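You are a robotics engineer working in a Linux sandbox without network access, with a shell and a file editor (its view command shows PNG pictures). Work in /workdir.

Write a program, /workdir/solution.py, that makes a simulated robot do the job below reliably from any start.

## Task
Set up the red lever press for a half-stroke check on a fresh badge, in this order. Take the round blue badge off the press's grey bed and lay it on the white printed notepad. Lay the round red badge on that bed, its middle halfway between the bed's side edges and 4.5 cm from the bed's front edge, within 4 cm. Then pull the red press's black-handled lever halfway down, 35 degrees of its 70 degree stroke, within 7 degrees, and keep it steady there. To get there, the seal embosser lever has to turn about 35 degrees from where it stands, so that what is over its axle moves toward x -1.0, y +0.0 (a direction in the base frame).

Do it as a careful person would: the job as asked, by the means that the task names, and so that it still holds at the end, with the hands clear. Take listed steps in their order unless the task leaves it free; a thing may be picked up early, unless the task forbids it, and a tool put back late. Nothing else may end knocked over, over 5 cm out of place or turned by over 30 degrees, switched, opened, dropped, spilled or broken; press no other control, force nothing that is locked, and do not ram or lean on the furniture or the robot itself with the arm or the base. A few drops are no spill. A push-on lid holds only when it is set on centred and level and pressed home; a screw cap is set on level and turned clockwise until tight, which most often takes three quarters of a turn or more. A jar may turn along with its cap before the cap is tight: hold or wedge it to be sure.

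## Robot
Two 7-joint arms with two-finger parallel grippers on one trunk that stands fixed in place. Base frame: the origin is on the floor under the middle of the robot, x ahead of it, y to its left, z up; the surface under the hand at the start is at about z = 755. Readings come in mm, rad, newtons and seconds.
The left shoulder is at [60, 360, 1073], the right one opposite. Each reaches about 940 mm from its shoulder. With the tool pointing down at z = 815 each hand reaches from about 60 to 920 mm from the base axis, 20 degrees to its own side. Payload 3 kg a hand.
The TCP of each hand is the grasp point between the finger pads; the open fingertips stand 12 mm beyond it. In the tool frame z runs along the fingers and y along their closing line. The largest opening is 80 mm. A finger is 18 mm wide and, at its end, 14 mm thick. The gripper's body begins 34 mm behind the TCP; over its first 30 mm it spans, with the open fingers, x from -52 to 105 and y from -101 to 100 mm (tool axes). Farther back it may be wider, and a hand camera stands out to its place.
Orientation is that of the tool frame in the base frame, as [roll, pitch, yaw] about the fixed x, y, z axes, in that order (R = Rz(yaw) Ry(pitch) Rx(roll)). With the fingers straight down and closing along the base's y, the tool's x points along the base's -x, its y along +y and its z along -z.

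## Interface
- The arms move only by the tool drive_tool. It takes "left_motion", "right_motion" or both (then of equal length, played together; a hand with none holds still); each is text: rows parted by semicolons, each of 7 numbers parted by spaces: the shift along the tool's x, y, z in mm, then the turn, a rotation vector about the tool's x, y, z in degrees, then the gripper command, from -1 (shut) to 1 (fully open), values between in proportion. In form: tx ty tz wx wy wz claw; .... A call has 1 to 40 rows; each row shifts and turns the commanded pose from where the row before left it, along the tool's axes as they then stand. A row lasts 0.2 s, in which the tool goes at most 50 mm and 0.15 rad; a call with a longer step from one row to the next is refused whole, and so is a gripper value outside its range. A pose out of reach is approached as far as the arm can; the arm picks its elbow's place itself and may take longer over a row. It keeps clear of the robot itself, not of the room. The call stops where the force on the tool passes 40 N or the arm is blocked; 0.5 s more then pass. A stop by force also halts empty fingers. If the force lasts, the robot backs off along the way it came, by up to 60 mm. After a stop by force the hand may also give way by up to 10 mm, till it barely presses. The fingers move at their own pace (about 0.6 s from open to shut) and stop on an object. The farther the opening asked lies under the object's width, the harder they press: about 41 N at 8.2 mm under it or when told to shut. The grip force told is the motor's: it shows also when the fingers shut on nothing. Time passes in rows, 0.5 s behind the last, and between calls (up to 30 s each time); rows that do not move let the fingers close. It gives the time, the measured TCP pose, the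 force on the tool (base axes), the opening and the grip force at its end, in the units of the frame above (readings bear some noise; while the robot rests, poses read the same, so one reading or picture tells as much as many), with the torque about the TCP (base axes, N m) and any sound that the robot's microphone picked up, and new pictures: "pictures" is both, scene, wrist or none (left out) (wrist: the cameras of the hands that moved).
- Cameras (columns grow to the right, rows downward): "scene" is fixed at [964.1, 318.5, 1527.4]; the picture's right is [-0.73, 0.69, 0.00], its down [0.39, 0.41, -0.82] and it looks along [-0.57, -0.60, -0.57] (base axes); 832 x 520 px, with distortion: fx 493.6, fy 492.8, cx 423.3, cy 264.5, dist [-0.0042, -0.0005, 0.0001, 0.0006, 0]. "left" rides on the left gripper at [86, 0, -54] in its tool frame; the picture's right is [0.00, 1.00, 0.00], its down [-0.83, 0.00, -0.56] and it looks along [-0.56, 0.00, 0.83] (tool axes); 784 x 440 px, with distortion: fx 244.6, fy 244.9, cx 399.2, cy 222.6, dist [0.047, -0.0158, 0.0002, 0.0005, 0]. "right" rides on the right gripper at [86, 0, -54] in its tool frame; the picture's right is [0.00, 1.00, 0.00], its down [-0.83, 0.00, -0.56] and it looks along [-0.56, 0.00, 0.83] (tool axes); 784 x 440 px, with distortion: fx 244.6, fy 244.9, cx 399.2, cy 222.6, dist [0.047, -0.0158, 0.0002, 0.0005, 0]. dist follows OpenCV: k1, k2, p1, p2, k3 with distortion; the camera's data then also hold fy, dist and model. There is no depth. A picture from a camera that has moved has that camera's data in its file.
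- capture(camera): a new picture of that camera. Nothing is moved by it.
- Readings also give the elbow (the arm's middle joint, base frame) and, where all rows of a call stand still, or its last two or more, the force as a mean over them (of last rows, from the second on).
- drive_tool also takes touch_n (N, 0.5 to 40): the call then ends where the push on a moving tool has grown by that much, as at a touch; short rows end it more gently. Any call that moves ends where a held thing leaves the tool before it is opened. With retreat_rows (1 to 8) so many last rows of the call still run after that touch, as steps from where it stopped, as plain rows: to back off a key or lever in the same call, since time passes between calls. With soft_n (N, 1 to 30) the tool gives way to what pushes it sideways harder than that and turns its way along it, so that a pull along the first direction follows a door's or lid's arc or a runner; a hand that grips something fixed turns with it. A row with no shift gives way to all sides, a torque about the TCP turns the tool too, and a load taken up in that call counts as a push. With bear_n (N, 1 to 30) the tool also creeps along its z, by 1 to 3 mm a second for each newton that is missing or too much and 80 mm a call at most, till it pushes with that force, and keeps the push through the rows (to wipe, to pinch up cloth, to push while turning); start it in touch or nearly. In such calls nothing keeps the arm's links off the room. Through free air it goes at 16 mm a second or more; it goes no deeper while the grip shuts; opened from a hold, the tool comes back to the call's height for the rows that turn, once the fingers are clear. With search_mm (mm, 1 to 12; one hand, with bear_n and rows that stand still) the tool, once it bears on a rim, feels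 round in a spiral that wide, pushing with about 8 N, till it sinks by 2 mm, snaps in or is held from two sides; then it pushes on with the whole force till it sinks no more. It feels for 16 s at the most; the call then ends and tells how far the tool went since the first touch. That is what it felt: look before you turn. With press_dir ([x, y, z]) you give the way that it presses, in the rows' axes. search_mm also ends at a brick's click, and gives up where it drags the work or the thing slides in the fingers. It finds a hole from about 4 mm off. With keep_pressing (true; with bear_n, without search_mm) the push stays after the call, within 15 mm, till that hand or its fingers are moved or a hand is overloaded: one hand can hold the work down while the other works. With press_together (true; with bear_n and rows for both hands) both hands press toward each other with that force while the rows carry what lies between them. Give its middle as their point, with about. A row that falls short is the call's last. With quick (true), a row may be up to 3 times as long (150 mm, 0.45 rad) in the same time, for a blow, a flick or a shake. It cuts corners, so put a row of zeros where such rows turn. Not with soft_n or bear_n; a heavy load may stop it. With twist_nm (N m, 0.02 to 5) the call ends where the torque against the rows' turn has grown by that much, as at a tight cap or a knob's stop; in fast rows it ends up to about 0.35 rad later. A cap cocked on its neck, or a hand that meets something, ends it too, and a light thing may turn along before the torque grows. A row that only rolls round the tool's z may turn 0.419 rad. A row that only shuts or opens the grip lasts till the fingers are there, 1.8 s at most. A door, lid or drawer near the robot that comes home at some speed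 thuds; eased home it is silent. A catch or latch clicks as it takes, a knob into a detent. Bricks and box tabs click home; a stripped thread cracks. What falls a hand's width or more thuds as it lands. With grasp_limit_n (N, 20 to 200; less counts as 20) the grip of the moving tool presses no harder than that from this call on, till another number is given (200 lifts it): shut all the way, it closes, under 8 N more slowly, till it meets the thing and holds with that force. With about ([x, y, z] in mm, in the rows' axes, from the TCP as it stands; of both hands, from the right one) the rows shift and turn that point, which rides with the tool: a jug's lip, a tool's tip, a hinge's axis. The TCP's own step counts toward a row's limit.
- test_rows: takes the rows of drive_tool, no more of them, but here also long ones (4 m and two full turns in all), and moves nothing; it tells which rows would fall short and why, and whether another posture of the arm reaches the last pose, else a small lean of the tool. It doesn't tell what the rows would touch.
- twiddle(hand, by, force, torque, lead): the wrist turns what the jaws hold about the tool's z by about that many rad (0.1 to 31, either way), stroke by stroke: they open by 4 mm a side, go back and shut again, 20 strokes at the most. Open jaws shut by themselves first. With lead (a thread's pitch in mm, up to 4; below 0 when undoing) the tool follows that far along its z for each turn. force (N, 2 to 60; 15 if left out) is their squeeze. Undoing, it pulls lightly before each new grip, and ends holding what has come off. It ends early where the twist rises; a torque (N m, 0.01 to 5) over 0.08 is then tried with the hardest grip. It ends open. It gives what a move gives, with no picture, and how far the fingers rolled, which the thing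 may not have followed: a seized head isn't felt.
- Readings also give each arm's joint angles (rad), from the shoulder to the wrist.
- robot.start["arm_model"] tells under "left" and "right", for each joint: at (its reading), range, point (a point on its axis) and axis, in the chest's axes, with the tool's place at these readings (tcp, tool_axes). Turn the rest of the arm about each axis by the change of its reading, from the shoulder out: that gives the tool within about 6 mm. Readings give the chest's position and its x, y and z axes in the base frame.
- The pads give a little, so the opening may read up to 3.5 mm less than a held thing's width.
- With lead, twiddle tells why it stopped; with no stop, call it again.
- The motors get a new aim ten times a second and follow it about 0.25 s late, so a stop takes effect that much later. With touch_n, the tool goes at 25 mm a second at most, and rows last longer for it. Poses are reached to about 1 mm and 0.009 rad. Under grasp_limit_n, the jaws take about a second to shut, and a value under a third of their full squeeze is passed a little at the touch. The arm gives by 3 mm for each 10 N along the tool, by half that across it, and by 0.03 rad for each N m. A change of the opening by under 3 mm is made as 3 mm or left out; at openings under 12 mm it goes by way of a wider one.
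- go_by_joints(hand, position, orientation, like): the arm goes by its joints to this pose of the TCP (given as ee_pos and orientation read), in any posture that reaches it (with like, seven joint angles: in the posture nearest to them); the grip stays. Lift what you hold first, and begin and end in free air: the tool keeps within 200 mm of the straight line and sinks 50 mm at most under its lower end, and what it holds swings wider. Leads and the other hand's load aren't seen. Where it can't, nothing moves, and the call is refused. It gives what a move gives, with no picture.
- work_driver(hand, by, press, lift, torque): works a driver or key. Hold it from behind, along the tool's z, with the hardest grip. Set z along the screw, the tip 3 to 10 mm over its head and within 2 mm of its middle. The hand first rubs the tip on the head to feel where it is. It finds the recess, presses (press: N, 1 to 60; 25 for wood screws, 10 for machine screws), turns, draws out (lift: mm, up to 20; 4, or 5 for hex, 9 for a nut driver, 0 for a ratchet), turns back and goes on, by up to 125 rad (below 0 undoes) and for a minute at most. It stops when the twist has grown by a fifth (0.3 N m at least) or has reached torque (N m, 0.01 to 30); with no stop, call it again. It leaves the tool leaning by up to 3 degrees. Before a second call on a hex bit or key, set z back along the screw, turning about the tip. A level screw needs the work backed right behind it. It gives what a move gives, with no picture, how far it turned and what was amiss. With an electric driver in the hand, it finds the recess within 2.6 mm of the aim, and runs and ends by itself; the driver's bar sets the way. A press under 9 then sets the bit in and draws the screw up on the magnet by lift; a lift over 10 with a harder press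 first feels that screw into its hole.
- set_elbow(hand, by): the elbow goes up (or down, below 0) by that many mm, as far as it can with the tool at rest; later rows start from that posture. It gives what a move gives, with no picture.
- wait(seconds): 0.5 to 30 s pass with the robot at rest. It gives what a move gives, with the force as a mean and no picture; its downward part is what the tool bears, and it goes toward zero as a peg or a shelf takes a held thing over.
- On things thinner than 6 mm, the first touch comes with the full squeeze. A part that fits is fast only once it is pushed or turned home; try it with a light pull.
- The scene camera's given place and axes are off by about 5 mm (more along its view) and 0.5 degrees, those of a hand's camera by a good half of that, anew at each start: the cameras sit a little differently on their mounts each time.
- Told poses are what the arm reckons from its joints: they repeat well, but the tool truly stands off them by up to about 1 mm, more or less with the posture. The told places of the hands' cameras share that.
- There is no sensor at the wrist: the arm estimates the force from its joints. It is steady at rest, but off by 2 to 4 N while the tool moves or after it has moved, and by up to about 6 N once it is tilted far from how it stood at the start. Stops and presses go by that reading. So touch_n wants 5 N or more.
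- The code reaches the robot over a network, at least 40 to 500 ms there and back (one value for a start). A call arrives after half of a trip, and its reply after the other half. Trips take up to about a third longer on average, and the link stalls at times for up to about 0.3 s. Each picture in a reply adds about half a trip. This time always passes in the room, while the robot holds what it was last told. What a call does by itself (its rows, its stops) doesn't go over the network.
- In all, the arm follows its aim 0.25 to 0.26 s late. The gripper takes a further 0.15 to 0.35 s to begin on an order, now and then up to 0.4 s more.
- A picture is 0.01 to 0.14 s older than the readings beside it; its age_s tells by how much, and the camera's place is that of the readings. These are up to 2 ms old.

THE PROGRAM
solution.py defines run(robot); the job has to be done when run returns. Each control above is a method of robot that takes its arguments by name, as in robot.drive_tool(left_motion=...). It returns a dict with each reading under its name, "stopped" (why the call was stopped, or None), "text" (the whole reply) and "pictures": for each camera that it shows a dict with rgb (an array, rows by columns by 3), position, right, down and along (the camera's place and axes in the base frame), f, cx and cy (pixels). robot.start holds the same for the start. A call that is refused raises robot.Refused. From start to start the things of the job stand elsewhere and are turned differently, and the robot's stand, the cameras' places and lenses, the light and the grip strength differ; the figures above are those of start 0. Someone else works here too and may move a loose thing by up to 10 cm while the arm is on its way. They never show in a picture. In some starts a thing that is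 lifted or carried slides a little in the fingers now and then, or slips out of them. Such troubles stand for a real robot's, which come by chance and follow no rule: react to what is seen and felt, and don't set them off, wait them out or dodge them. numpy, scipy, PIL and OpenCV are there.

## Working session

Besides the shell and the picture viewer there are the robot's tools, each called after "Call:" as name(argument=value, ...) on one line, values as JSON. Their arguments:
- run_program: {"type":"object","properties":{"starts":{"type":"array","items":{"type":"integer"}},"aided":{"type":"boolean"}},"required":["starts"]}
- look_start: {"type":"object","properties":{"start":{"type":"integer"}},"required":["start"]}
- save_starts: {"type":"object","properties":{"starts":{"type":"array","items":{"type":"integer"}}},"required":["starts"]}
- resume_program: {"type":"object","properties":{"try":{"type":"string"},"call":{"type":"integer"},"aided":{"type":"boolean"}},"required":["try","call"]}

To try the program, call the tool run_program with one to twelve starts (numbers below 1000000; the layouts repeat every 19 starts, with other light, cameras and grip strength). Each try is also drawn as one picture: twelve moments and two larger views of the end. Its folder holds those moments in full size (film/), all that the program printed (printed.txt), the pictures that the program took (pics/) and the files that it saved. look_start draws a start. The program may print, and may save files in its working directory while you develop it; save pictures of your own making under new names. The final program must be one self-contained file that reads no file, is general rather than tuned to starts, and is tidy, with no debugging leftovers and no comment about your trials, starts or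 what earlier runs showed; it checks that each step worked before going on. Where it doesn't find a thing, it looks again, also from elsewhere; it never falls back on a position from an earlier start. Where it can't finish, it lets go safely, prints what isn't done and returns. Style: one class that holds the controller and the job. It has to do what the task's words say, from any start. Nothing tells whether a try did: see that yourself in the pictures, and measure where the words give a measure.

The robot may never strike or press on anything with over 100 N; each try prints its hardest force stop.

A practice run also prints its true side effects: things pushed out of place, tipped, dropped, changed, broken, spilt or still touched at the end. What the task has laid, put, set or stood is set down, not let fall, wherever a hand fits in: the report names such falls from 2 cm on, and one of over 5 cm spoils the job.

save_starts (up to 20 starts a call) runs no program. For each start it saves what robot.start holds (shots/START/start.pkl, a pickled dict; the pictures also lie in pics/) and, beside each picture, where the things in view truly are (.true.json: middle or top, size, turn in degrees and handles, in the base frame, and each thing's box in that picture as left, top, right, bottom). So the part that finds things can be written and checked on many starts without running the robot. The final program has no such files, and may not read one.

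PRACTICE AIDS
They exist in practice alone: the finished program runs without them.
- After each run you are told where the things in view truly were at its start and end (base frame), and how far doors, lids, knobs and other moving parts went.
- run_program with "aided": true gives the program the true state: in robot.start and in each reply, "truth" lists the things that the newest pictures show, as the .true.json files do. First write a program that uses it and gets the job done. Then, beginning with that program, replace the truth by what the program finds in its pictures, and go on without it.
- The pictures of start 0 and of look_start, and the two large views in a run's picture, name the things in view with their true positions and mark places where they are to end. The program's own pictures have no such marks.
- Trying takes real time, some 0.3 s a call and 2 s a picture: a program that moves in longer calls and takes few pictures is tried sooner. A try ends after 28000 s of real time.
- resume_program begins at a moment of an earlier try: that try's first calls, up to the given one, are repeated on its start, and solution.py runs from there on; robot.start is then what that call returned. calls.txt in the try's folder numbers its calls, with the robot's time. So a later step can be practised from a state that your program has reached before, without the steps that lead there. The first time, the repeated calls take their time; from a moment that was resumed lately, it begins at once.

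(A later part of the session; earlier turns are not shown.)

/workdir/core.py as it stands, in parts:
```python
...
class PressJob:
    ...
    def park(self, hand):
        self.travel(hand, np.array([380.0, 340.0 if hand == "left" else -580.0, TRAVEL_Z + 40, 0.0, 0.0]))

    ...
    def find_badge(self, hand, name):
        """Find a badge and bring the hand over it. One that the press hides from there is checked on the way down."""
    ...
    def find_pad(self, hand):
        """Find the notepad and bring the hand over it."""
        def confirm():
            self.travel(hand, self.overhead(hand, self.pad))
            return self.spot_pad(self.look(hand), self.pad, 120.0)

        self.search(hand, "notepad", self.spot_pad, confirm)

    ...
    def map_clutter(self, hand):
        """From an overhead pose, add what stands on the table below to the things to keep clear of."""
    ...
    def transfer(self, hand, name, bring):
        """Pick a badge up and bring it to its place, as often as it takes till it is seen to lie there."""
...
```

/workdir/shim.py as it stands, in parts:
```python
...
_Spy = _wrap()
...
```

```bash
cd /workdir && ls runs | tail -30; tail -40 runs/033_start45678/solution.py; cat paddrop.txt; cat runs/044_start5734/calls.txt | cut -c1-150 | sed -n 55,140p
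```

```text
040_start545065
040_start592977
040_start689841
040_start726788
040_start816838
040_start857088
040_start858935
040_start904528
041_start112018
041_start452894
041_start507837
041_start570767
041_start579648
041_start668146
041_start775640
042_start579648
043_start579648
043_start668146
044_start5734
044_start5753
044_start5772
044_start5791
044_start5810
044_start5827
044_start5846
044_start5870
044_start5871
044_start5900
044_start5914
044_start5934
            return w
    return Spy
_Spy = _wrap()
def run(robot):
    try:
        PressJob(_Spy(robot)).run()
    finally:
        open('log.txt', 'w').write('\n'.join(_LOG) + '\n')
DROPS = [(-30, 62), (80, 10), (-72, 0), (-76, 54), (60, 70), (110, 40), (0, 85), (10, -62)]

def run(robot):
    j = PressJob(_Spy(robot))
    j.press = np.array([455.0, -150.0, 0.0]); j.pad = np.array([462.0, -422.0, 62.0]); j.claw['right'] = SHUT
    hand = 'right'
    def tr():
        return [(to_frame(j.pad, t['centre']).round().tolist(), t['tilt']) for t in j.readings['truth'] if t['name'] == 'blue badge blank']
    try:
        for (x, y) in DROPS:
            if j.holds(hand, 58):
                spot = from_frame(j.pad, (x, y, 0.0))
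                *way, pose = j.plan(hand, [j.pose(hand)], j.grasp_poses(spot))
                j.carry(hand, *way[1:])
                j.grip(hand, OPEN)
            j.rise(hand); j.wait(1.0)
            print((x, y), tr())
            j.retrying = True
            for attempt in range(4):
                j.find_pad(hand)
                if not len(j.clutter): j.map_clutter(hand)
                j.find_badge(hand, 'blue')
                print('   seen', to_frame(j.pad, j.badge['blue']).round(), j.leaning is not None, 'pad', j.pad.round())
                if j.wrist_room(hand, j.pose(hand)) < 2 * WRIST_ROOM and j.rise(hand): j.swing_elbow_out(hand)
                if j.pick(hand, 'blue'):
                    print('   picked', tr(), j.pose(hand).round(1)); break
                print('   pick failed', tr(), j.pose(hand).round(1)); j.let_go(hand); j.rise(hand)
            else:
                break
        print(j.bring_to_pad(hand), j.lies_right(j.look(hand), 'blue'), tr())
    finally:
        open('log.txt', 'w').write('\n'.join(_LOG) + '\n')

def run(robot):
    j = PressJob(_Spy(robot))
    j.press = np.array([455.0, -150.0, 0.0]); j.pad = np.array([462.0, -422.0, 62.0]); j.claw['right'] = SHUT
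    hand = 'right'
    def tr():
        return [(to_frame(j.pad, t['centre']).round().tolist(), t['tilt']) for t in j.readings['truth'] if t['name'] == 'blue badge blank']
    try:
        for (x, y) in DROPS:
            if j.holds(hand, 58):
                spot = from_frame(j.pad, (x, y, 0.0))
                *way, pose = j.plan(hand, [j.pose(hand)], j.grasp_poses(spot))
                j.carry(hand, *way[1:])
                j.grip(hand, OPEN)
            j.rise(hand); j.wait(1.0)
            print((x, y), tr())
            j.retrying = True
            for attempt in range(4):
                j.find_pad(hand)
                if not len(j.clutter): j.map_clutter(hand)
                j.find_badge(hand, 'blue')
                print('   seen', to_frame(j.pad, j.badge['blue']).round(), j.leaning is not None, 'pad', j.pad.round())
                if j.wrist_room(hand, j.pose(hand)) < 2 * WRIST_ROOM and j.rise(hand): j.swing_elbow_out(hand)
                if j.pick(hand, 'blue'):
                    print('   picked', tr(), j.pose(hand).round(1)); break
                print('   pick failed', tr(), j.pose(hand).round(1)); j.let_go(hand); j.rise(hand)
            else:
                break
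        print(j.bring_to_pad(hand), j.lies_right(j.look(hand), 'blue'), tr())
    finally:
        open('log.txt', 'w').write('\n'.join(_LOG) + '\n')
55 102.8 s drive_tool
56 103.2 s capture
57 105.0 s drive_tool
58 105.3 s capture
59 107.1 s drive_tool
60 109.9 s drive_tool
61 112.2 s drive_tool
62 113.3 s drive_tool
63 115.3 s drive_tool
64 115.9 s test_rows
65 120.2 s drive_tool
66 122.0 s drive_tool
67 125.7 s drive_tool
68 126.0 s capture
69 129.4 s drive_tool
70 129.8 s capture
71 132.6 s test_rows
72 135.6 s drive_tool
73 136.0 s capture
74 137.8 s drive_tool
75 138.2 s capture
76 140.2 s drive_tool
77 140.6 s capture
78 143.4 s test_rows
79 144.4 s drive_tool
80 144.8 s capture
81 146.9 s drive_tool
82 147.2 s capture
83 149.4 s drive_tool
84 152.0 s drive_tool
85 153.1 s drive_tool
86 154.1 s drive_tool
87 156.1 s drive_tool
88 156.6 s test_rows
89 158.2 s drive_tool
90 160.1 s drive_tool
91 163.8 s drive_tool
92 164.1 s capture
93 167.2 s drive_tool
94 167.6 s capture
95 170.3 s test_rows
96 173.4 s drive_tool
97 173.8 s capture
98 175.6 s drive_tool
99 176.0 s capture
100 177.9 s drive_tool
101 178.3 s capture
102 181.1 s test_rows
103 182.2 s drive_tool
104 182.6 s capture
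105 184.5 s drive_tool
106 184.9 s capture
107 187.1 s drive_tool
108 189.8 s drive_tool
109 191.1 s drive_tool
110 192.2 s drive_tool
111 194.2 s drive_tool
112 194.6 s test_rows
113 197.4 s drive_tool
114 199.3 s drive_tool
115 202.9 s drive_tool
116 203.2 s capture
117 206.1 s drive_tool
118 206.5 s capture
119 209.3 s test_rows
120 212.4 s drive_tool
121 212.8 s capture
122 215.0 s drive_tool
123 215.3 s capture
124 219.6 s drive_tool
125 219.9 s capture
126 222.9 s drive_tool
127 223.2 s capture
128 226.2 s test_rows
129 229.4 s drive_tool
130 229.8 s capture
131 231.9 s drive_tool
132 232.2 s capture
133 236.6 s drive_tool
134 237.0 s capture
135 240.7 s drive_tool
136 241.1 s capture
137 244.2 s test_rows
138 247.3 s drive_tool
139 247.7 s capture
140 250.0 s drive_tool
```

```bash
cd /workdir && ls runs/044_start5734 && grep -n -E "^#(4[0-9]|5[0-9]|6[0-9]|11[0-9]) " runs/044_start5734/log.txt | cut -c1-170; grep -n -E "^#(2[0-9]|3[0-9]|4[0-9]) |spot_badge|pick" runs/044_start5846/log.txt | cut -c1-170 | head -70
```

```text
calls.txt
film
film.png
log.txt
pics
plan01.pkl
plan02.pkl
plan03.pkl
plan04.pkl
plan05.pkl
plan06.pkl
plan07.pkl
plan08.pkl
plan09.pkl
plan10.pkl
plan11.pkl
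plan12.pkl
plan13.pkl
plan14.pkl
plan15.pkl
plan16.pkl
plan17.pkl
plan18.pkl
printed.txt
solution.py
76:#40 t76.3 r n11 [] p[458.7, -416.6, 1204.2] F[0.2, 1.0, 1.8] w80.0 q[-2.23, 0.75, 2.39, 2.19, -0.48, 1.56, 0.58] 
77:#41 t78.8 r n8 [] p[379.7, -580.1, 1245.8] F[-1.5, 1.2, 1.7] w80.0 q[-2.35, 1.0, 2.35, 2.08, -0.67, 1.84, 0.09] 
78:#42 capture left
81:#43 t83.4 l n14 [] p[589.1, 17.5, 1205.3] F[-0.9, 0.8, -0.7] w80.0 q[0.56, 0.39, -0.03, 1.16, 0.12, 1.76, 0.55] 
82:#44 capture left
86:#45 capture left
88:#46 t86.1 l n3 [] p[589.6, 97.6, 1204.1] F[-0.2, 0.7, 0.5] w80.0 q[0.48, 0.24, -0.07, 1.38, 0.1, 1.72, 0.42] 
89:#47 capture left
91:#48 t88.3 l n4 [] p[518.4, 17.3, 1206.4] F[-1.1, 0.9, 1.0] w80.0 q[0.59, 0.15, 0.01, 1.5, 0.11, 1.65, 0.61] 
92:#49 capture left
94:#50 capture left
97:#51 t91.8 l n4 [] p[589.1, 17.4, 1203.3] F[0.6, 1.3, 1.1] w80.0 q[0.54, 0.4, -0.0, 1.15, 0.12, 1.78, 0.55] 
98:#52 capture left
104:#54 t101.8 l n20 [] p[610.5, -22.7, 894.9] F[-1.2, -0.8, 1.3] w80.0 q[0.77, 0.54, -0.14, 1.82, -0.28, 0.7, 1.38] 
105:#55 t102.8 l n1 [] p[610.2, -23.4, 895.1] F[0.4, 0.5, 1.0] w80.0 q[0.77, 0.54, -0.13, 1.82, -0.26, 0.71, 1.37] 
106:#56 capture left
109:#57 t105.0 l n3 [] p[629.5, -12.2, 812.0] F[-1.2, -0.4, 0.3] w80.0 q[0.74, 0.72, -0.14, 1.76, -0.27, 0.58, 1.37] 
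110:#58 capture left
113:#59 t107.1 l n3 [] p[640.9, -7.2, 785.3] F[-1.5, -1.4, 0.9] w80.0 q[0.72, 0.79, -0.14, 1.71, -0.26, 0.56, 1.37] 
114:#60 t109.9 l n9 ['touch_n'] p[641.9, -7.3, 773.5] F[0.8, 0.5, -0.5] w80.0 q[0.72, 0.82, -0.15, 1.7, -0.27, 0.53, 1.38] 
115:#61 t112.2 l n21 ['touch_n'] p[641.6, -7.1, 769.5] F[-1.3, -1.0, 1.5] w80.0 q[0.72, 0.83, -0.15, 1.7, -0.27, 0.52, 1.38] STOP stopped in row 7 (left hand): the force 
116:#62 t113.3 l n1 [] p[641.0, -7.8, 770.5] F[-0.7, 0.0, 0.5] w80.0 q[0.72, 0.83, -0.14, 1.7, -0.27, 0.54, 1.37] 
117:#63 t115.3 l n1 [] p[641.0, -7.8, 770.6] F[-0.8, -0.1, 0.4] w56.2 q[0.72, 0.83, -0.14, 1.7, -0.27, 0.54, 1.37] 
122:#65 t120.2 l n39 [] p[538.3, 71.5, 820.4] F[-0.3, 0.2, 0.6] w0.0 q[0.8, 0.44, -0.24, 2.25, -0.37, 0.37, 1.45] STOP stopped in row 16 (left hand): the held thing left 
123:#66 t122.0 l n1 [] p[538.3, 71.6, 820.2] F[-0.3, 0.4, 0.4] w79.5 q[0.8, 0.44, -0.24, 2.25, -0.37, 0.37, 1.45] 
124:#67 t125.7 l n14 [] p[514.7, 58.8, 1205.3] F[-0.6, 0.3, 0.0] w79.5 q[0.82, -0.12, -0.15, 1.9, -0.27, 1.28, 1.26] 
125:#68 capture left
128:#69 t129.4 l n10 [] p[563.8, 74.7, 1205.2] F[-1.4, -1.0, -2.1] w79.5 q[0.71, 0.2, -0.26, 1.44, 0.14, 1.69, 0.45] 
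204:#110 t192.2 l n1 [] p[583.1, 71.8, 774.6] F[0.1, 1.5, 0.6] w80.0 q[0.58, 0.62, -0.04, 2.17, 0.24, 0.09, -0.22] 
205:#111 t194.2 l n1 [] p[583.3, 71.8, 774.7] F[-0.2, 1.2, 0.6] w56.3 q[0.58, 0.62, -0.04, 2.17, 0.24, 0.09, -0.22] 
210:#113 t197.4 l n22 [] p[508.7, 18.9, 821.7] F[-0.2, -0.2, 0.3] w0.0 q[1.07, 0.47, -0.37, 2.32, 0.21, 0.16, 0.32] STOP stopped in row 9 (left hand): the held thing left
211:#114 t199.3 l n1 [] p[508.8, 19.0, 821.8] F[-0.3, -0.9, 0.4] w80.0 q[1.07, 0.47, -0.36, 2.32, 0.21, 0.16, 0.32] 
212:#115 t202.9 l n14 [] p[482.7, 25.0, 1205.2] F[-0.7, 0.7, -0.3] w80.0 q[1.34, -0.26, -0.57, 2.03, -0.3, 1.12, 0.63] 
213:#116 capture left
216:#117 t206.1 l n8 [] p[525.3, 49.0, 1204.6] F[-1.6, -1.5, -0.3] w80.0 q[1.21, 0.15, -0.73, 1.55, 0.2, 1.66, 0.48] 
217:#118 capture left
11:  spot_badge({..},blue,[520.0, -120.0, 755.0],480.00) -> True [544.7, -152.9, 795.0] cpu 0.1
15:  spot_badge({..},blue,[544.7, -152.9, 795.0],120.00) -> True [546.2, -151.2, 795.0] cpu 0.0
40:  spot_badge({..},blue,[520.0, -120.0, 755.0],480.00) -> True [545.5, -151.3, 795.0] cpu 0.1
41:#20 t27.0 r n10 [] p[531.1, -151.3, 1205.6] F[0.6, 0.9, -2.6] w80.0 q[0.19, -0.02, 0.19, 1.71, 0.08, 1.64, 0.38] 
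43:#21 t30.5 r n0 ['joints'] p[531.1, -151.5, 1206.0] F[-0.6, 1.1, -1.3] w80.0 q[-1.0, 0.65, 1.8, 1.68, -0.48, 1.76, 0.84] 
44:#22 t33.1 r n10 [] p[508.1, -150.6, 934.6] F[0.4, -0.1, 1.1] w80.0 q[-1.14, 0.6, 1.56, 2.46, -1.16, 0.76, 1.27] 
45:#23 capture right
47:  spot_badge({..},blue,[545.5, -151.3, 795.0],130.00) -> True [547.1, -150.4, 795.0] cpu 0.1
48:#24 t34.6 r n3 [] p[531.0, -151.4, 852.3] F[0.9, 0.3, 0.6] w80.0 q[-0.82, 0.69, 1.17, 2.37, -1.39, 0.68, 1.4] 
49:#25 capture right
51:  spot_badge({..},blue,[545.5, -151.3, 795.0],130.00) -> True [547.3, -150.2, 795.0] cpu 0.1
52:#26 t36.3 r n4 [] p[544.7, -150.8, 824.7] F[0.4, 0.3, 1.2] w80.0 q[-0.73, 0.76, 1.07, 2.3, -1.46, 0.67, 1.43] 
53:#27 t38.5 r n8 ['touch_n'] p[544.3, -150.3, 813.2] F[-0.2, -0.5, 1.5] w80.0 q[-0.7, 0.77, 1.04, 2.29, -1.5, 0.67, 1.46] 
54:#28 t41.1 r n21 ['touch_n'] p[543.9, -150.1, 809.3] F[-1.0, 0.1, 1.5] w80.0 q[-0.7, 0.78, 1.03, 2.29, -1.51, 0.67, 1.47] STOP stopped in row 10 (right hand): the force
55:#29 t41.9 r n1 [] p[544.0, -149.9, 810.0] F[-0.1, 0.5, 0.9] w80.0 q[-0.69, 0.77, 1.02, 2.29, -1.52, 0.66, 1.47] 
56:#30 t43.7 r n1 [] p[543.9, -149.9, 810.0] F[-0.1, 0.4, 0.8] w55.9 q[-0.69, 0.77, 1.02, 2.29, -1.52, 0.66, 1.47] 
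58:  pick(right,blue) -> True  cpu 0.3
61:#32 t47.9 r n17 [] p[471.6, -357.4, 820.4] F[0.3, -0.5, 0.9] w1.9 q[-1.3, 0.48, 1.04, 2.63, -1.61, 0.31, 1.2] STOP stopped in row 16 (right hand): the held thing left 
62:#33 t49.6 r n1 [] p[471.6, -357.4, 820.4] F[0.3, -0.5, 0.9] w80.0 q[-1.3, 0.48, 1.04, 2.63, -1.61, 0.31, 1.2] 
63:#34 t53.0 r n14 [] p[471.2, -357.9, 1205.3] F[-0.6, 0.0, -1.0] w80.0 q[-2.02, 0.82, 2.36, 2.2, -0.56, 1.53, 0.53] 
64:#35 capture right
67:#36 t56.2 r n5 [] p[448.6, -370.6, 1205.3] F[-0.2, 0.3, -1.6] w80.0 q[-1.97, 0.71, 2.29, 2.07, -0.43, 1.78, 0.45] 
68:#37 capture right
72:#38 capture right
74:  spot_badge({..},blue,[520.0, -120.0, 755.0],480.00) -> True [506.5, -323.7, 755.0] cpu 0.2
75:#39 t58.4 r n4 [] p[491.1, -324.0, 1204.8] F[-0.6, 0.0, -1.7] w80.0 q[-1.83, 0.56, 2.18, 1.96, -0.36, 1.71, 0.45] 
76:#40 capture right
78:  spot_badge({..},blue,[506.5, -323.7, 755.0],120.00) -> True [506.9, -323.5, 755.0] cpu 0.0
80:#41 t60.1 r n0 ['joints'] p[491.5, -323.7, 1205.3] F[0.5, 1.0, -2.1] w80.0 q[-1.46, 0.94, 2.11, 1.92, -0.64, 1.91, 0.75] 
83:#43 t64.6 r n11 [] p[473.0, -340.3, 894.1] F[1.0, -1.1, 0.4] w80.0 q[-1.78, 1.38, 1.57, 2.69, -1.59, 1.15, 0.41] 
84:#44 capture right
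86:  spot_badge({..},blue,[506.9, -323.5, 755.0],130.00) -> True [506.4, -323.0, 755.0] cpu 0.1
87:#45 t66.1 r n3 [] p[494.0, -331.4, 812.6] F[-0.2, 0.8, 0.7] w80.0 q[-1.64, 1.41, 1.32, 2.58, -1.81, 1.07, 0.46] 
88:#46 capture right
90:  spot_badge({..},blue,[506.9, -323.5, 755.0],130.00) -> True [505.1, -323.3, 755.0] cpu 0.1
91:#47 t67.6 r n3 [] p[502.3, -325.3, 784.7] F[-0.1, -1.2, 0.5] w80.0 q[-1.57, 1.43, 1.25, 2.53, -1.88, 1.04, 0.48] 
92:#48 t69.8 r n8 ['touch_n'] p[503.0, -325.0, 774.6] F[0.5, 0.0, 3.0] w80.0 q[-1.56, 1.45, 1.23, 2.52, -1.92, 1.04, 0.5] 
93:#49 t70.9 r n23 ['touch_n'] p[502.8, -325.2, 774.9] F[0.7, 0.8, 1.9] w80.0 q[-1.56, 1.45, 1.23, 2.52, -1.91, 1.04, 0.49] STOP stopped in row 3 (right hand): the force 
97:  pick(right,blue) -> True  cpu 1.9
113:  spot_badge({..},blue,[462.7, -371.6, 126.0],130.00) -> True [472.1, -369.9, 761.0] cpu 0.0
119:  spot_badge({..},red,[520.0, -120.0, 755.0],480.00) -> True [660.6, -28.9, 755.0] cpu 0.3
123:  spot_badge({..},red,[660.6, -28.9, 755.0],120.00) -> True [659.3, -27.1, 755.0] cpu 0.2
135:  spot_badge({..},red,[520.0, -120.0, 755.0],480.00) -> True [659.6, -26.9, 755.0] cpu 0.3
139:  spot_badge({..},red,[659.6, -26.9, 755.0],120.00) -> True [659.4, -26.9, 755.0] cpu 0.2
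146:  spot_badge({..},red,[659.4, -26.9, 755.0],130.00) -> True [657.9, -25.1, 755.0] cpu 0.1
150:  spot_badge({..},red,[659.4, -26.9, 755.0],130.00) -> True [658.2, -25.5, 755.0] cpu 0.1
157:  pick(left,red) -> True  cpu 3.5
169:  spot_badge({..},red,[549.9, -149.8, 795.0],130.00) -> True [549.7, -151.5, 795.0] cpu 0.1
```

```bash
cd /workdir && cat > h5734.txt <<'EOF'

def run(robot):
    j = PressJob(_Spy(robot))
    j.press = np.array([404.8, -150.3, 0.0]); j.pad = np.array([461.1, -416.2, 78.0])
    j.shift = {"left": np.array([-0.6, 0, -2.1]), "right": np.array([-6.9, -2.4, 4.8])}
    try:
        j.retrying = True
        j.find_badge("left", "red")
        j.map_clutter("left")
        j.transfer("left", "red", j.bring_to_bed)
        j.park("left")
        print("ok")
    finally:
        open('log.txt', 'w').write('\n'.join(_LOG) + '\n')
EOF
cat core.py shim.py h5734.txt > solution.py
```

```text
(no output)
```

Call:
resume_program(try="044_start5734", call=115)

```text
start 5734: the program ran to its end; ended at 266 s after 36 calls; force stops 0; side effects: none; picture: runs/045_start5734/film.png
truly, at the start (base frame, mm): blue badge blank middle [446.0, -150.0, 799.0], turned -90.0 degrees; pad of statements middle [462.0, -417.0, 758.0], turned 168.0 degrees; red badge blank middle [645.0, -11.0, 759.0], turned -11.0 degrees; seal embosser bed top [491.0, -150.0, 795.0], turned -90.0 degrees; seal embosser lever middle [550.0, -204.0, 1010.0], turned to 0.0 degrees (shut 0.0, open 70.0); badge press lever middle [670.0, -354.0, 1013.0], turned to 0.0 degrees (shut 0.0, open 70.0); seal embosser ram middle [530.0, -150.0, 837.0], slid to -1.0 (shut -1.0, open 31.0)
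truly, at the end (base frame, mm): blue badge blank middle [463.0, -418.0, 765.0], turned -105.0 degrees; pad of statements middle [462.0, -417.0, 758.0], turned 168.0 degrees; red badge blank middle [450.0, -151.0, 799.0], turned 65.0 degrees; seal embosser bed top [491.0, -150.0, 795.0], turned -90.0 degrees; seal embosser lever middle [550.0, -204.0, 1010.0], turned to 0.0 degrees (shut 0.0, open 70.0); pickup roller middle [350.0, -690.0, 827.0], turned -60.0 degrees; black fuser gear middle [350.0, -615.0, 817.0], turned -90.0 degrees; black binder clip middle [450.0, -615.0, 820.0], turned -30.0 degrees; badge press lever middle [670.0, -354.0, 1013.0], turned to 0.0 degrees (shut 0.0, open 70.0)
truly, parts that move: seal embosser lever turns from 0 (shut) to 70 (open) degrees: 0 at the start, 0 to 0 on the way, 0 at the end; badge press lever turns from 0 (shut) to 70 (open) degrees: 0 at the start, 0 to 0 on the way, 0 at the end; seal embosser ram slides from -1 (shut) to 31 (open) mm: -1 at the start, -1 to -1 on the way, -1 at the end; badge press ram slides from -1 (shut) to 31 (open) mm: -1 at the start, -1 to -1 on the way, -1 at the end; cream cabinet top drawer key turns from 0 (shut) to 90 (open) degrees: -0 at the start, -0 to -0 on the way, -0 at the end
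ok
```

```bash
cd /workdir && cut -c1-190 runs/045_start5734/log.txt
```

```text
#1 capture left
  look(left) -> {..}  cpu 0.1
  spot_badge({..},red,[520.0, -120.0, 755.0],480.00) -> True [540.5, 49.1, 755.0] cpu 0.4
#2 t206.2 l n8 [] p[525.3, 49.0, 1204.7] F[-0.9, -0.3, 0.3] w80.0 q[1.21, 0.16, -0.73, 1.54, 0.2, 1.67, 0.48] 
#3 capture left
  look(left) -> {..}  cpu 0.0
  spot_badge({..},red,[540.5, 49.1, 755.0],120.00) -> True [539.4, 48.6, 755.0] cpu 0.2
  search(left,..,([364.8, -150.3, 1015.0, 0.0, 5.0])) -> None  cpu 0.7
#4 capture left
  look(left) -> {..}  cpu 0.0
#5 t209.0 l n3 [] p[525.3, 129.0, 1204.3] F[-2.4, -1.0, -0.4] w80.0 q[1.17, -0.01, -0.74, 1.7, 0.08, 1.64, 0.43] 
#6 capture left
  look(left) -> {..}  cpu 0.0
#7 t211.2 l n4 [] p[455.0, 49.4, 1204.2] F[-1.1, 0.9, -1.5] w80.0 q[1.25, -0.09, -0.6, 1.78, 0.07, 1.6, 0.65] 
#8 capture left
  look(left) -> {..}  cpu 0.0
#9 capture left
  look(left) -> {..}  cpu 0.0
  spot_badge({..},red,[520.0, -120.0, 755.0],480.00) -> True [540.1, 48.6, 755.0] cpu 0.4
#10 t214.9 l n4 [] p[524.9, 48.2, 1205.5] F[0.1, -0.2, 0.3] w80.0 q[1.27, 0.16, -0.8, 1.55, 0.21, 1.66, 0.47] 
#11 capture left
  look(left) -> {..}  cpu 0.0
  spot_badge({..},red,[540.1, 48.6, 755.0],120.00) -> True [539.7, 48.7, 755.0] cpu 0.2
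  search(left,..,()) -> None  cpu 0.6
  in_reach[445.7, -150.3, 808.9, 0.0, 15.0] -> True  cpu 0.0
  plan(left) -> [537, 50, -15] [537, 50, -15] [446, -25, 0] [446, -150, 0] [446, -150, 0]  cpu 2.0
#13 t221.1 l n11 [] p[503.7, 58.6, 894.6] F[-0.9, -0.3, 0.5] w80.0 q[1.29, 0.24, -0.65, 2.43, 0.16, 0.28, 0.27] 
#14 capture left
  look(left) -> {..}  cpu 0.0
  spot_badge({..},red,[539.7, 48.7, 755.0],130.00) -> True [539.7, 47.1, 759.2] cpu 0.2
#15 t222.9 l n1 [] p[504.1, 57.8, 895.1] F[0.5, -0.2, -0.9] w80.0 q[1.3, 0.24, -0.65, 2.44, 0.15, 0.26, 0.27] 
#16 capture left
  look(left) -> {..}  cpu 0.0
  spot_badge({..},red,[539.7, 48.7, 755.0],130.00) -> True [539.2, 47.4, 758.9] cpu 0.2
  in_reach[445.7, -150.3, 808.9, 0.0, 15.0] -> True  cpu 0.0
  plan(left) -> [538, 50, -75] [538, 50, -75] [446, -25, 0] [446, -150, 0] [446, -150, 0]  cpu 2.1
#18 t229.6 l n13 [] p[530.2, 83.8, 897.8] F[-0.7, -1.3, 0.6] w80.0 q[0.71, 0.22, -0.18, 2.34, 0.53, 0.46, -1.24] 
#19 capture left
  look(left) -> {..}  cpu 0.0
  spot_badge({..},red,[539.2, 47.4, 758.9],130.00) -> True [540.1, 46.7, 758.0] cpu 0.2
#20 t231.8 l n3 [] p[535.1, 61.1, 817.0] F[0.3, -1.5, 0.7] w80.0 q[0.7, 0.45, -0.1, 2.25, 0.72, 0.32, -1.37] 
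#21 capture left
  look(left) -> {..}  cpu 0.0
  spot_badge({..},red,[539.2, 47.4, 758.9],130.00) -> True [539.8, 46.5, 758.6] cpu 0.2
#22 t234.2 l n4 [] p[538.5, 50.2, 788.0] F[-0.6, -1.0, -0.3] w80.0 q[0.67, 0.54, -0.06, 2.19, 0.75, 0.28, -1.39] 
#23 t236.6 l n8 ['touch_n'] p[539.1, 49.0, 776.9] F[-1.2, -2.4, 2.1] w80.0 q[0.65, 0.56, -0.04, 2.18, 0.76, 0.27, -1.42] 
#24 t239.6 l n21 ['touch_n'] p[539.6, 49.2, 773.7] F[-3.2, -0.9, 6.1] w80.0 q[0.64, 0.57, -0.02, 2.18, 0.78, 0.24, -1.44] STOP stopped in row 11 (left hand): the force on the tool changed by
#25 t240.7 l n1 [] p[538.3, 49.8, 774.6] F[0.9, -0.8, 2.0] w80.0 q[0.65, 0.57, -0.03, 2.18, 0.76, 0.27, -1.42] 
#26 t242.6 l n1 [] p[538.2, 49.8, 774.6] F[0.2, -0.8, 1.2] w56.2 q[0.65, 0.57, -0.03, 2.18, 0.77, 0.27, -1.41] 
  close_on(left,[539.0, 49.5, 772.5, -75.0, 15.0]) -> True  cpu 0.0
  pick(left,red) -> True  cpu 5.2
  in_reach[412.0, -150.3, 1205.0, 0.0, 15.0] -> True  cpu 0.0
  plan(left) -> [538, 50, -75] [538, 50, -75] [446, -25, 0] [446, -150, 0] [446, -150, 0]  cpu 0.1
#28 t249.1 l n26 [] p[445.5, -149.9, 821.2] F[1.2, 0.6, 2.2] w56.2 q[1.71, 0.8, -0.76, 1.95, 0.61, 0.51, 0.62] 
#29 t250.2 l n1 [] p[446.4, -150.4, 821.4] F[0.4, -0.5, 0.1] w56.2 q[1.71, 0.81, -0.77, 1.94, 0.61, 0.52, 0.62] 
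#30 t252.2 l n6 ['touch_n'] p[445.7, -150.3, 814.5] F[0.2, 1.6, 1.6] w56.2 q[1.7, 0.82, -0.75, 1.94, 0.62, 0.5, 0.62] 
#31 t254.2 l n23 ['touch_n'] p[444.9, -150.9, 813.0] F[0.6, -1.1, 2.6] w56.2 q[1.71, 0.83, -0.76, 1.94, 0.61, 0.51, 0.64] STOP stopped in row 6 (left hand): the force on the tool changed by 
#32 t255.7 l n1 [] p[444.9, -150.9, 813.0] F[0.8, -1.1, 1.8] w80.0 q[1.71, 0.83, -0.76, 1.94, 0.61, 0.51, 0.64] 
#33 t257.9 l n7 [] p[411.3, -149.9, 938.1] F[0.5, -0.3, 0.0] w80.0 q[1.98, 0.58, -1.02, 2.04, 0.42, 0.68, 0.75] 
  set_down(left,[445.7, -150.3, 808.9, 0.0, 15.0]) -> True  cpu 0.0
#34 capture left
  look(left) -> {..}  cpu 0.0
  spot_badge({..},red,[448.8, -150.3, 795.0],130.00) -> True [450.1, -149.7, 795.0] cpu 0.1
  lies_right({..},red) -> True  cpu 0.1
#35 t261.5 l n10 [] p[412.4, -149.7, 1205.6] F[-0.9, -1.9, 0.6] w80.0 q[2.23, 0.33, -1.38, 1.66, 0.13, 1.26, 0.85] 
#36 t265.9 l n18 [] p[379.2, 340.0, 1244.8] F[-1.5, -0.6, 0.6] w80.0 q[2.31, 0.92, -2.62, 2.26, 0.42, 1.71, -0.44] 
```

View /workdir/runs/045_start5734/film.png

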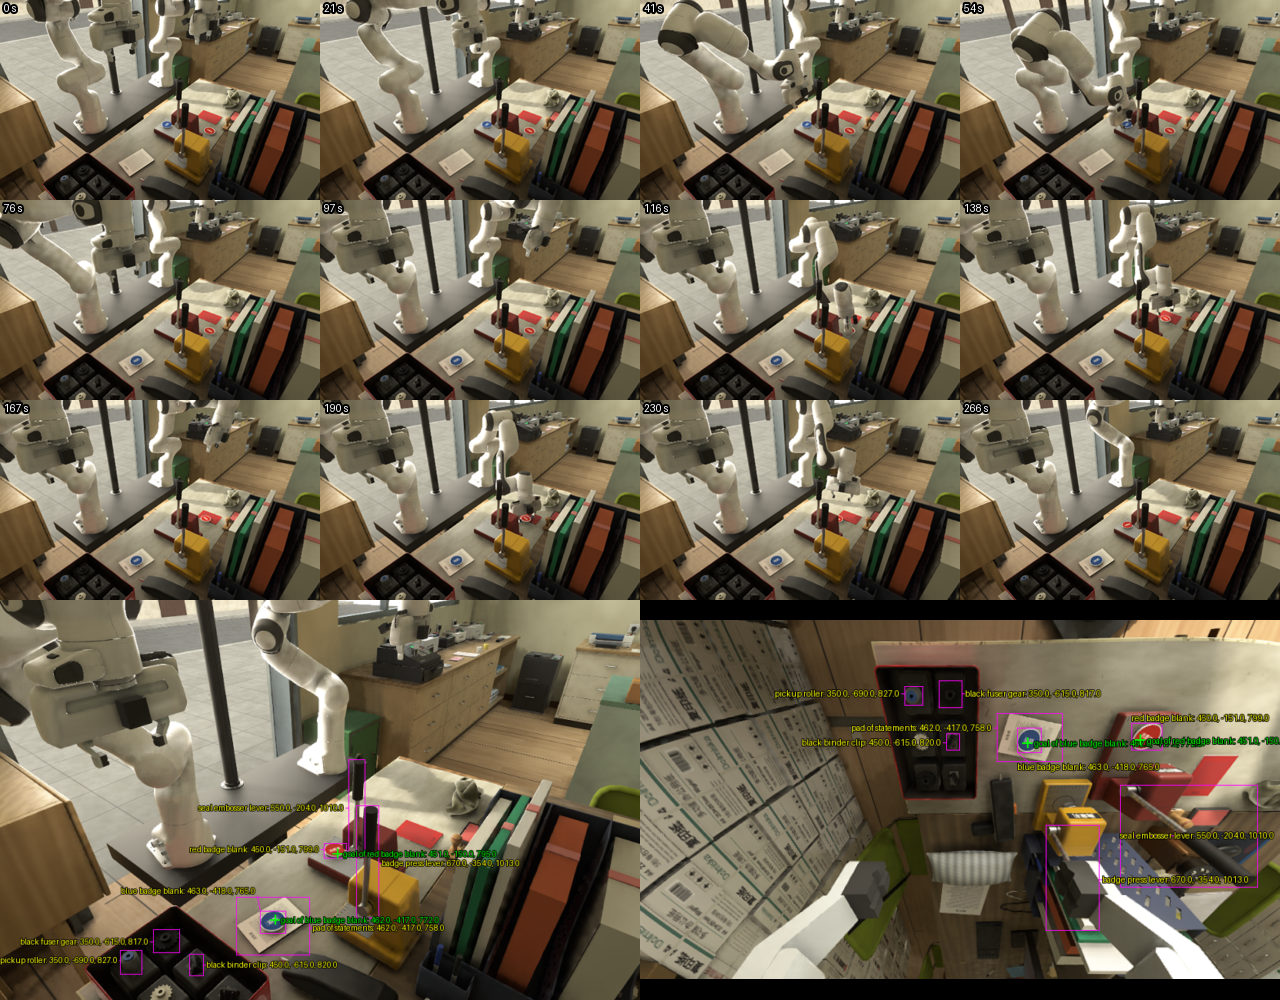

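Call:
resume_program(try="044_start5734", call=67)

```text
start 5734: the program ran to its end; ended at 225 s after 53 calls; force stops 0; side effects: none; picture: runs/046_start5734/film.png
truly, at the start (base frame, mm): blue badge blank middle [446.0, -150.0, 799.0], turned -90.0 degrees; pad of statements middle [462.0, -417.0, 758.0], turned 168.0 degrees; red badge blank middle [645.0, -11.0, 759.0], turned -11.0 degrees; seal embosser bed top [491.0, -150.0, 795.0], turned -90.0 degrees; seal embosser lever middle [550.0, -204.0, 1010.0], turned to 0.0 degrees (shut 0.0, open 70.0); badge press lever middle [670.0, -354.0, 1013.0], turned to 0.0 degrees (shut 0.0, open 70.0); seal embosser ram middle [530.0, -150.0, 837.0], slid to -1.0 (shut -1.0, open 31.0)
truly, at the end (base frame, mm): blue badge blank middle [463.0, -418.0, 765.0], turned -105.0 degrees; pad of statements middle [462.0, -417.0, 758.0], turned 168.0 degrees; red badge blank middle [447.0, -151.0, 799.0], turned 65.0 degrees; seal embosser bed top [491.0, -150.0, 795.0], turned -90.0 degrees; seal embosser lever middle [550.0, -204.0, 1010.0], turned to 0.0 degrees (shut 0.0, open 70.0); pickup roller middle [350.0, -690.0, 827.0], turned -60.0 degrees; black fuser gear middle [350.0, -615.0, 817.0], turned -90.0 degrees; black binder clip middle [450.0, -615.0, 820.0], turned -30.0 degrees; badge press lever middle [670.0, -354.0, 1013.0], turned to 0.0 degrees (shut 0.0, open 70.0)
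truly, parts that move: seal embosser lever turns from 0 (shut) to 70 (open) degrees: 0 at the start, 0 to 0 on the way, 0 at the end; badge press lever turns from 0 (shut) to 70 (open) degrees: 0 at the start, 0 to 0 on the way, 0 at the end; seal embosser ram slides from -1 (shut) to 31 (open) mm: -1 at the start, -1 to -1 on the way, -1 at the end; badge press ram slides from -1 (shut) to 31 (open) mm: -1 at the start, -1 to -1 on the way, -1 at the end; cream cabinet top drawer key turns from 0 (shut) to 90 (open) degrees: -0 at the start, -0 to -0 on the way, -0 at the end
ok
```

```bash
cd /workdir && grep -v "look(" runs/046_start5734/log.txt | cut -c1-200; cat > h5846.txt <<'EOF'

def run(robot):
    j = PressJob(_Spy(robot))
    j.press = np.array([505.9, -149.6, -0.2]); j.pad = np.array([463.0, -371.6, 126.0])
    j.shift = {"left": np.array([-1.2, 0, 2.1]), "right": np.array([-0.6, 3, 0.0])}
    try:
        j.retrying = True
        j.find_pad("right")
        j.map_clutter("right")
        j.transfer("right", "blue", j.bring_to_pad)
        j.park("right")
        print("ok")
    finally:
        open('log.txt', 'w').write('\n'.join(_LOG) + '\n')
EOF
cat core.py shim.py h5846.txt > solution.py
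```

```text
#1 capture left
  spot_badge({..},red,[520.0, -120.0, 755.0],480.00) -> True [578.8, 75.8, 755.0] cpu 0.4
#2 t129.5 l n10 [] p[563.7, 75.9, 1204.3] F[-1.3, -0.2, -1.4] w79.5 q[0.71, 0.2, -0.26, 1.45, 0.14, 1.69, 0.45] 
#3 capture left
  spot_badge({..},red,[578.8, 75.8, 755.0],120.00) -> True [578.0, 75.4, 755.0] cpu 0.3
  search(left,..,([364.8, -150.3, 1015.0, 0.0, 5.0])) -> None  cpu 0.7
#4 capture left
#5 t132.3 l n3 [] p[564.4, 155.8, 1205.0] F[-1.2, -0.4, 0.0] w79.5 q[0.64, 0.08, -0.3, 1.6, 0.1, 1.66, 0.34] 
#6 capture left
#7 t134.6 l n4 [] p[492.7, 75.8, 1204.3] F[-0.6, 0.8, -0.1] w79.5 q[0.74, -0.02, -0.19, 1.72, 0.1, 1.62, 0.54] 
#8 capture left
#9 capture left
  spot_badge({..},red,[520.0, -120.0, 755.0],480.00) -> True [578.9, 75.4, 755.0] cpu 0.3
#10 t138.1 l n4 [] p[564.2, 75.3, 1204.0] F[-0.2, -0.5, -0.6] w79.5 q[0.75, 0.2, -0.31, 1.44, 0.15, 1.7, 0.44] 
#11 capture left
  spot_badge({..},red,[578.9, 75.4, 755.0],120.00) -> True [578.0, 75.5, 755.0] cpu 0.3
  search(left,..,()) -> None  cpu 0.6
  in_reach[445.7, -150.3, 808.9, 0.0, 15.0] -> True  cpu 0.0
  plan(left) -> [575, 77, -30] [575, 77, -30] [446, -25, 0] [446, -150, 0] [446, -150, 0]  cpu 1.9
#13 t144.3 l n11 [] p[545.3, 93.7, 894.7] F[-1.2, -0.8, 0.7] w79.5 q[0.69, 0.23, -0.17, 2.39, 0.15, 0.27, -0.13] 
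#14 capture left
  spot_badge({..},red,[578.0, 75.5, 755.0],130.00) -> True [577.7, 74.3, 761.2] cpu 0.3
#15 t146.7 l n3 [] p[565.1, 82.3, 812.1] F[-1.3, -0.2, 0.9] w79.5 q[0.64, 0.48, -0.09, 2.28, 0.28, 0.13, -0.24] 
#16 capture left
  spot_badge({..},red,[578.0, 75.5, 755.0],130.00) -> True [577.7, 73.7, 761.1] cpu 0.2
#17 t148.9 l n3 [] p[575.1, 75.7, 791.4] F[0.0, 0.9, 1.9] w79.5 q[0.62, 0.56, -0.08, 2.22, 0.28, 0.11, -0.24] 
#18 t151.6 l n9 ['touch_n'] p[575.9, 74.8, 779.6] F[0.4, -1.8, 1.1] w79.5 q[0.6, 0.59, -0.06, 2.2, 0.29, 0.1, -0.25] 
#19 t155.5 l n22 ['touch_n'] p[575.0, 75.5, 774.1] F[-0.6, -1.2, -0.1] w79.5 q[0.61, 0.6, -0.06, 2.2, 0.28, 0.08, -0.24] STOP stopped in row 15 (left hand): the force on the tool changed by as much as
#20 t156.5 l n1 [] p[575.0, 75.3, 775.2] F[0.4, 0.0, 0.2] w79.5 q[0.61, 0.6, -0.06, 2.2, 0.28, 0.08, -0.24] 
#21 t158.7 l n1 [] p[575.1, 74.5, 775.1] F[-0.9, -0.8, 1.0] w56.2 q[0.6, 0.6, -0.05, 2.2, 0.29, 0.09, -0.25] 
  close_on(left,[575.0, 75.2, 775.0, -30.0, 15.0]) -> True  cpu 0.0
  pick(left,red) -> True  cpu 2.5
  in_reach[412.0, -150.3, 1205.0, 0.0, 15.0] -> True  cpu 0.0
  plan(left) -> [575, 74, -30] [575, 74, -30] [446, -25, 0] [446, -150, 0] [446, -150, 0]  cpu 0.1
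#23 t162.0 l n21 [] p[494.1, 12.1, 820.8] F[-0.2, -0.3, 0.5] w0.0 q[1.18, 0.47, -0.43, 2.34, 0.25, 0.16, 0.37] STOP stopped in row 9 (left hand): the held thing left the tool; the commanded pose is no
#24 t163.8 l n1 [] p[494.2, 12.1, 820.7] F[-0.4, -0.5, 0.1] w80.0 q[1.18, 0.47, -0.43, 2.34, 0.25, 0.16, 0.37] 
#25 t167.5 l n14 [] p[466.5, 18.2, 1205.3] F[-0.7, -1.4, 0.0] w80.0 q[1.54, -0.32, -0.7, 2.04, -0.4, 1.16, 0.78] 
#26 capture left
  spot_badge({..},red,[520.0, -120.0, 755.0],480.00) -> True [535.8, 43.4, 755.0] cpu 0.4
#27 t170.6 l n7 [] p[521.2, 42.7, 1204.9] F[-0.5, 2.0, 2.2] w80.0 q[1.4, 0.2, -0.94, 1.54, 0.25, 1.68, 0.46] 
#28 capture left
  spot_badge({..},red,[535.8, 43.4, 755.0],120.00) -> True [535.0, 42.9, 755.0] cpu 0.2
  search(left,..,([364.8, -150.3, 1015.0, 0.0, 5.0])) -> None  cpu 0.6
  in_reach[445.7, -150.3, 808.9, 0.0, 15.0] -> True  cpu 0.0
  plan(left) -> [532, 44, -15] [532, 44, -15] [446, -25, 0] [446, -150, 0] [446, -150, 0]  cpu 2.2
#30 t177.0 l n11 [] p[500.2, 53.6, 894.3] F[-0.1, -1.9, 1.4] w80.0 q[1.43, 0.27, -0.77, 2.43, 0.27, 0.28, 0.2] 
#31 capture left
  spot_badge({..},red,[535.0, 42.9, 755.0],130.00) -> True [535.0, 41.5, 758.6] cpu 0.2
#32 t178.8 l n1 [] p[499.8, 51.6, 894.1] F[1.1, -0.9, 1.3] w80.0 q[1.43, 0.27, -0.76, 2.43, 0.27, 0.28, 0.19] 
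#33 capture left
  spot_badge({..},red,[535.0, 42.9, 755.0],130.00) -> True [535.0, 41.6, 758.7] cpu 0.2
  in_reach[445.7, -150.3, 808.9, 0.0, 15.0] -> True  cpu 0.0
  plan(left) -> [534, 45, -75] [534, 45, -75] [446, -25, 0] [446, -150, 0] [446, -150, 0]  cpu 2.2
#35 t185.4 l n12 [] p[524.7, 77.0, 897.9] F[0.3, -0.4, 2.2] w80.0 q[0.85, 0.22, -0.3, 2.34, 0.57, 0.46, -1.24] 
#36 capture left
  spot_badge({..},red,[535.0, 41.6, 758.7],130.00) -> True [535.7, 41.3, 758.1] cpu 0.3
#37 t187.7 l n3 [] p[531.6, 55.4, 816.5] F[-0.1, -0.5, 0.3] w80.0 q[0.8, 0.46, -0.19, 2.24, 0.82, 0.35, -1.44] 
#38 capture left
  spot_badge({..},red,[535.0, 41.6, 758.7],130.00) -> True [535.3, 40.6, 758.1] cpu 0.2
#39 t190.2 l n4 [] p[534.4, 44.4, 788.4] F[1.1, -1.8, 1.5] w80.0 q[0.78, 0.54, -0.15, 2.18, 0.87, 0.31, -1.46] 
#40 t192.8 l n9 ['touch_n'] p[534.6, 43.2, 776.1] F[-1.0, -1.6, 1.3] w80.0 q[0.77, 0.58, -0.14, 2.17, 0.86, 0.3, -1.47] 
#41 t197.0 l n21 ['touch_n'] p[535.3, 44.5, 769.4] F[-0.6, -0.7, 0.5] w80.0 q[0.75, 0.59, -0.11, 2.16, 0.89, 0.28, -1.49] STOP stopped in row 16 (left hand): the force on the tool changed by as much a
#42 t198.0 l n1 [] p[533.9, 43.2, 770.5] F[0.3, -1.2, 1.1] w80.0 q[0.75, 0.59, -0.11, 2.16, 0.88, 0.28, -1.48] 
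#43 t200.0 l n1 [] p[534.0, 43.4, 770.4] F[-0.7, -0.4, 0.2] w56.3 q[0.75, 0.59, -0.11, 2.16, 0.88, 0.28, -1.48] 
  close_on(left,[534.5, 43.6, 772.0, -75.0, 15.0]) -> True  cpu 0.0
  pick(left,red) -> True  cpu 5.6
  in_reach[412.0, -150.3, 1205.0, 0.0, 15.0] -> True  cpu 0.0
  plan(left) -> [534, 43, -75] [534, 43, -75] [446, -25, 0] [446, -150, 0] [446, -150, 0]  cpu 0.1
#45 t206.7 l n27 [] p[444.6, -150.5, 820.7] F[0.6, -0.5, 2.1] w56.3 q[1.75, 0.84, -0.8, 1.94, 0.67, 0.53, 0.59] 
#46 t207.8 l n1 [] p[446.1, -150.5, 820.7] F[1.1, -1.0, 0.2] w56.3 q[1.75, 0.84, -0.8, 1.94, 0.67, 0.53, 0.59] 
#47 t209.6 l n5 ['touch_n'] p[445.8, -150.5, 814.3] F[0.1, -0.9, -0.1] w56.3 q[1.74, 0.85, -0.79, 1.93, 0.68, 0.53, 0.59] 
#48 t212.7 l n23 ['touch_n'] p[445.5, -150.7, 810.1] F[0.0, -1.2, 1.4] w56.3 q[1.74, 0.86, -0.78, 1.93, 0.68, 0.52, 0.59] STOP stopped in row 11 (left hand): the force on the tool changed by as much a
#49 t214.2 l n1 [] p[445.5, -150.7, 810.1] F[0.3, -1.6, 0.9] w80.0 q[1.74, 0.86, -0.78, 1.93, 0.68, 0.52, 0.59] 
#50 t216.4 l n7 [] p[411.9, -149.4, 935.9] F[0.0, -0.9, 0.6] w80.0 q[2.01, 0.62, -1.06, 2.04, 0.49, 0.69, 0.72] 
  set_down(left,[445.7, -150.3, 808.9, 0.0, 15.0]) -> True  cpu 0.0
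#51 capture left
  spot_badge({..},red,[448.8, -150.3, 795.0],130.00) -> True [448.2, -149.6, 795.0] cpu 0.2
  lies_right({..},red) -> True  cpu 0.2
#52 t219.9 l n10 [] p[412.6, -148.6, 1205.0] F[-1.2, -1.1, -0.1] w80.0 q[2.26, 0.37, -1.44, 1.66, 0.19, 1.25, 0.82] 
#53 t224.4 l n18 [] p[380.9, 339.5, 1247.3] F[0.4, -0.1, -0.1] w80.0 q[2.26, 0.94, -2.6, 2.25, 0.44, 1.73, -0.46] 
```

Call:
resume_program(try="044_start5846", call=34)

```text
start 5846: the program ran to its end; ended at 102 s after 38 calls; force stops 0; side effects: none; picture: runs/047_start5846/film.png
truly, at the start (base frame, mm): blue badge blank middle [546.0, -150.0, 799.0], turned -90.0 degrees; pad of statements middle [463.0, -371.0, 758.0], turned 35.0 degrees; red badge blank middle [658.0, -24.0, 759.0], turned 112.0 degrees; seal embosser bed top [591.0, -150.0, 795.0], turned -90.0 degrees; seal embosser lever middle [650.0, -204.0, 1010.0], turned to 0.0 degrees (shut 0.0, open 70.0)
truly, at the end (base frame, mm): blue badge blank middle [464.0, -371.0, 765.0], turned -93.0 degrees; pad of statements middle [464.0, -371.0, 758.0], turned 35.0 degrees; red badge blank middle [658.0, -24.0, 759.0], turned 112.0 degrees; seal embosser bed top [591.0, -150.0, 795.0], turned -90.0 degrees; seal embosser lever middle [650.0, -204.0, 1010.0], turned to 0.0 degrees (shut 0.0, open 70.0); pickup roller middle [450.0, -690.0, 827.0], turned -60.0 degrees; black fuser gear middle [450.0, -615.0, 817.0], turned -90.0 degrees
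truly, parts that move: seal embosser lever turns from 0 (shut) to 70 (open) degrees: 0 at the start, 0 to 0 on the way, 0 at the end; badge press lever turns from 0 (shut) to 70 (open) degrees: 0 at the start, 0 to 0 on the way, 0 at the end; seal embosser ram slides from -1 (shut) to 31 (open) mm: -1 at the start, -1 to -1 on the way, -1 at the end; badge press ram slides from -1 (shut) to 31 (open) mm: -1 at the start, -1 to -1 on the way, -1 at the end; cream cabinet top drawer key turns from 0 (shut) to 90 (open) degrees: -0 at the start, -0 to -0 on the way, -0 at the end; cream cabinet top drawer slides from 0 (shut) to 285 (open) mm: 0 at the start, 0 to 0 on the way, 0 at the end
ok
```

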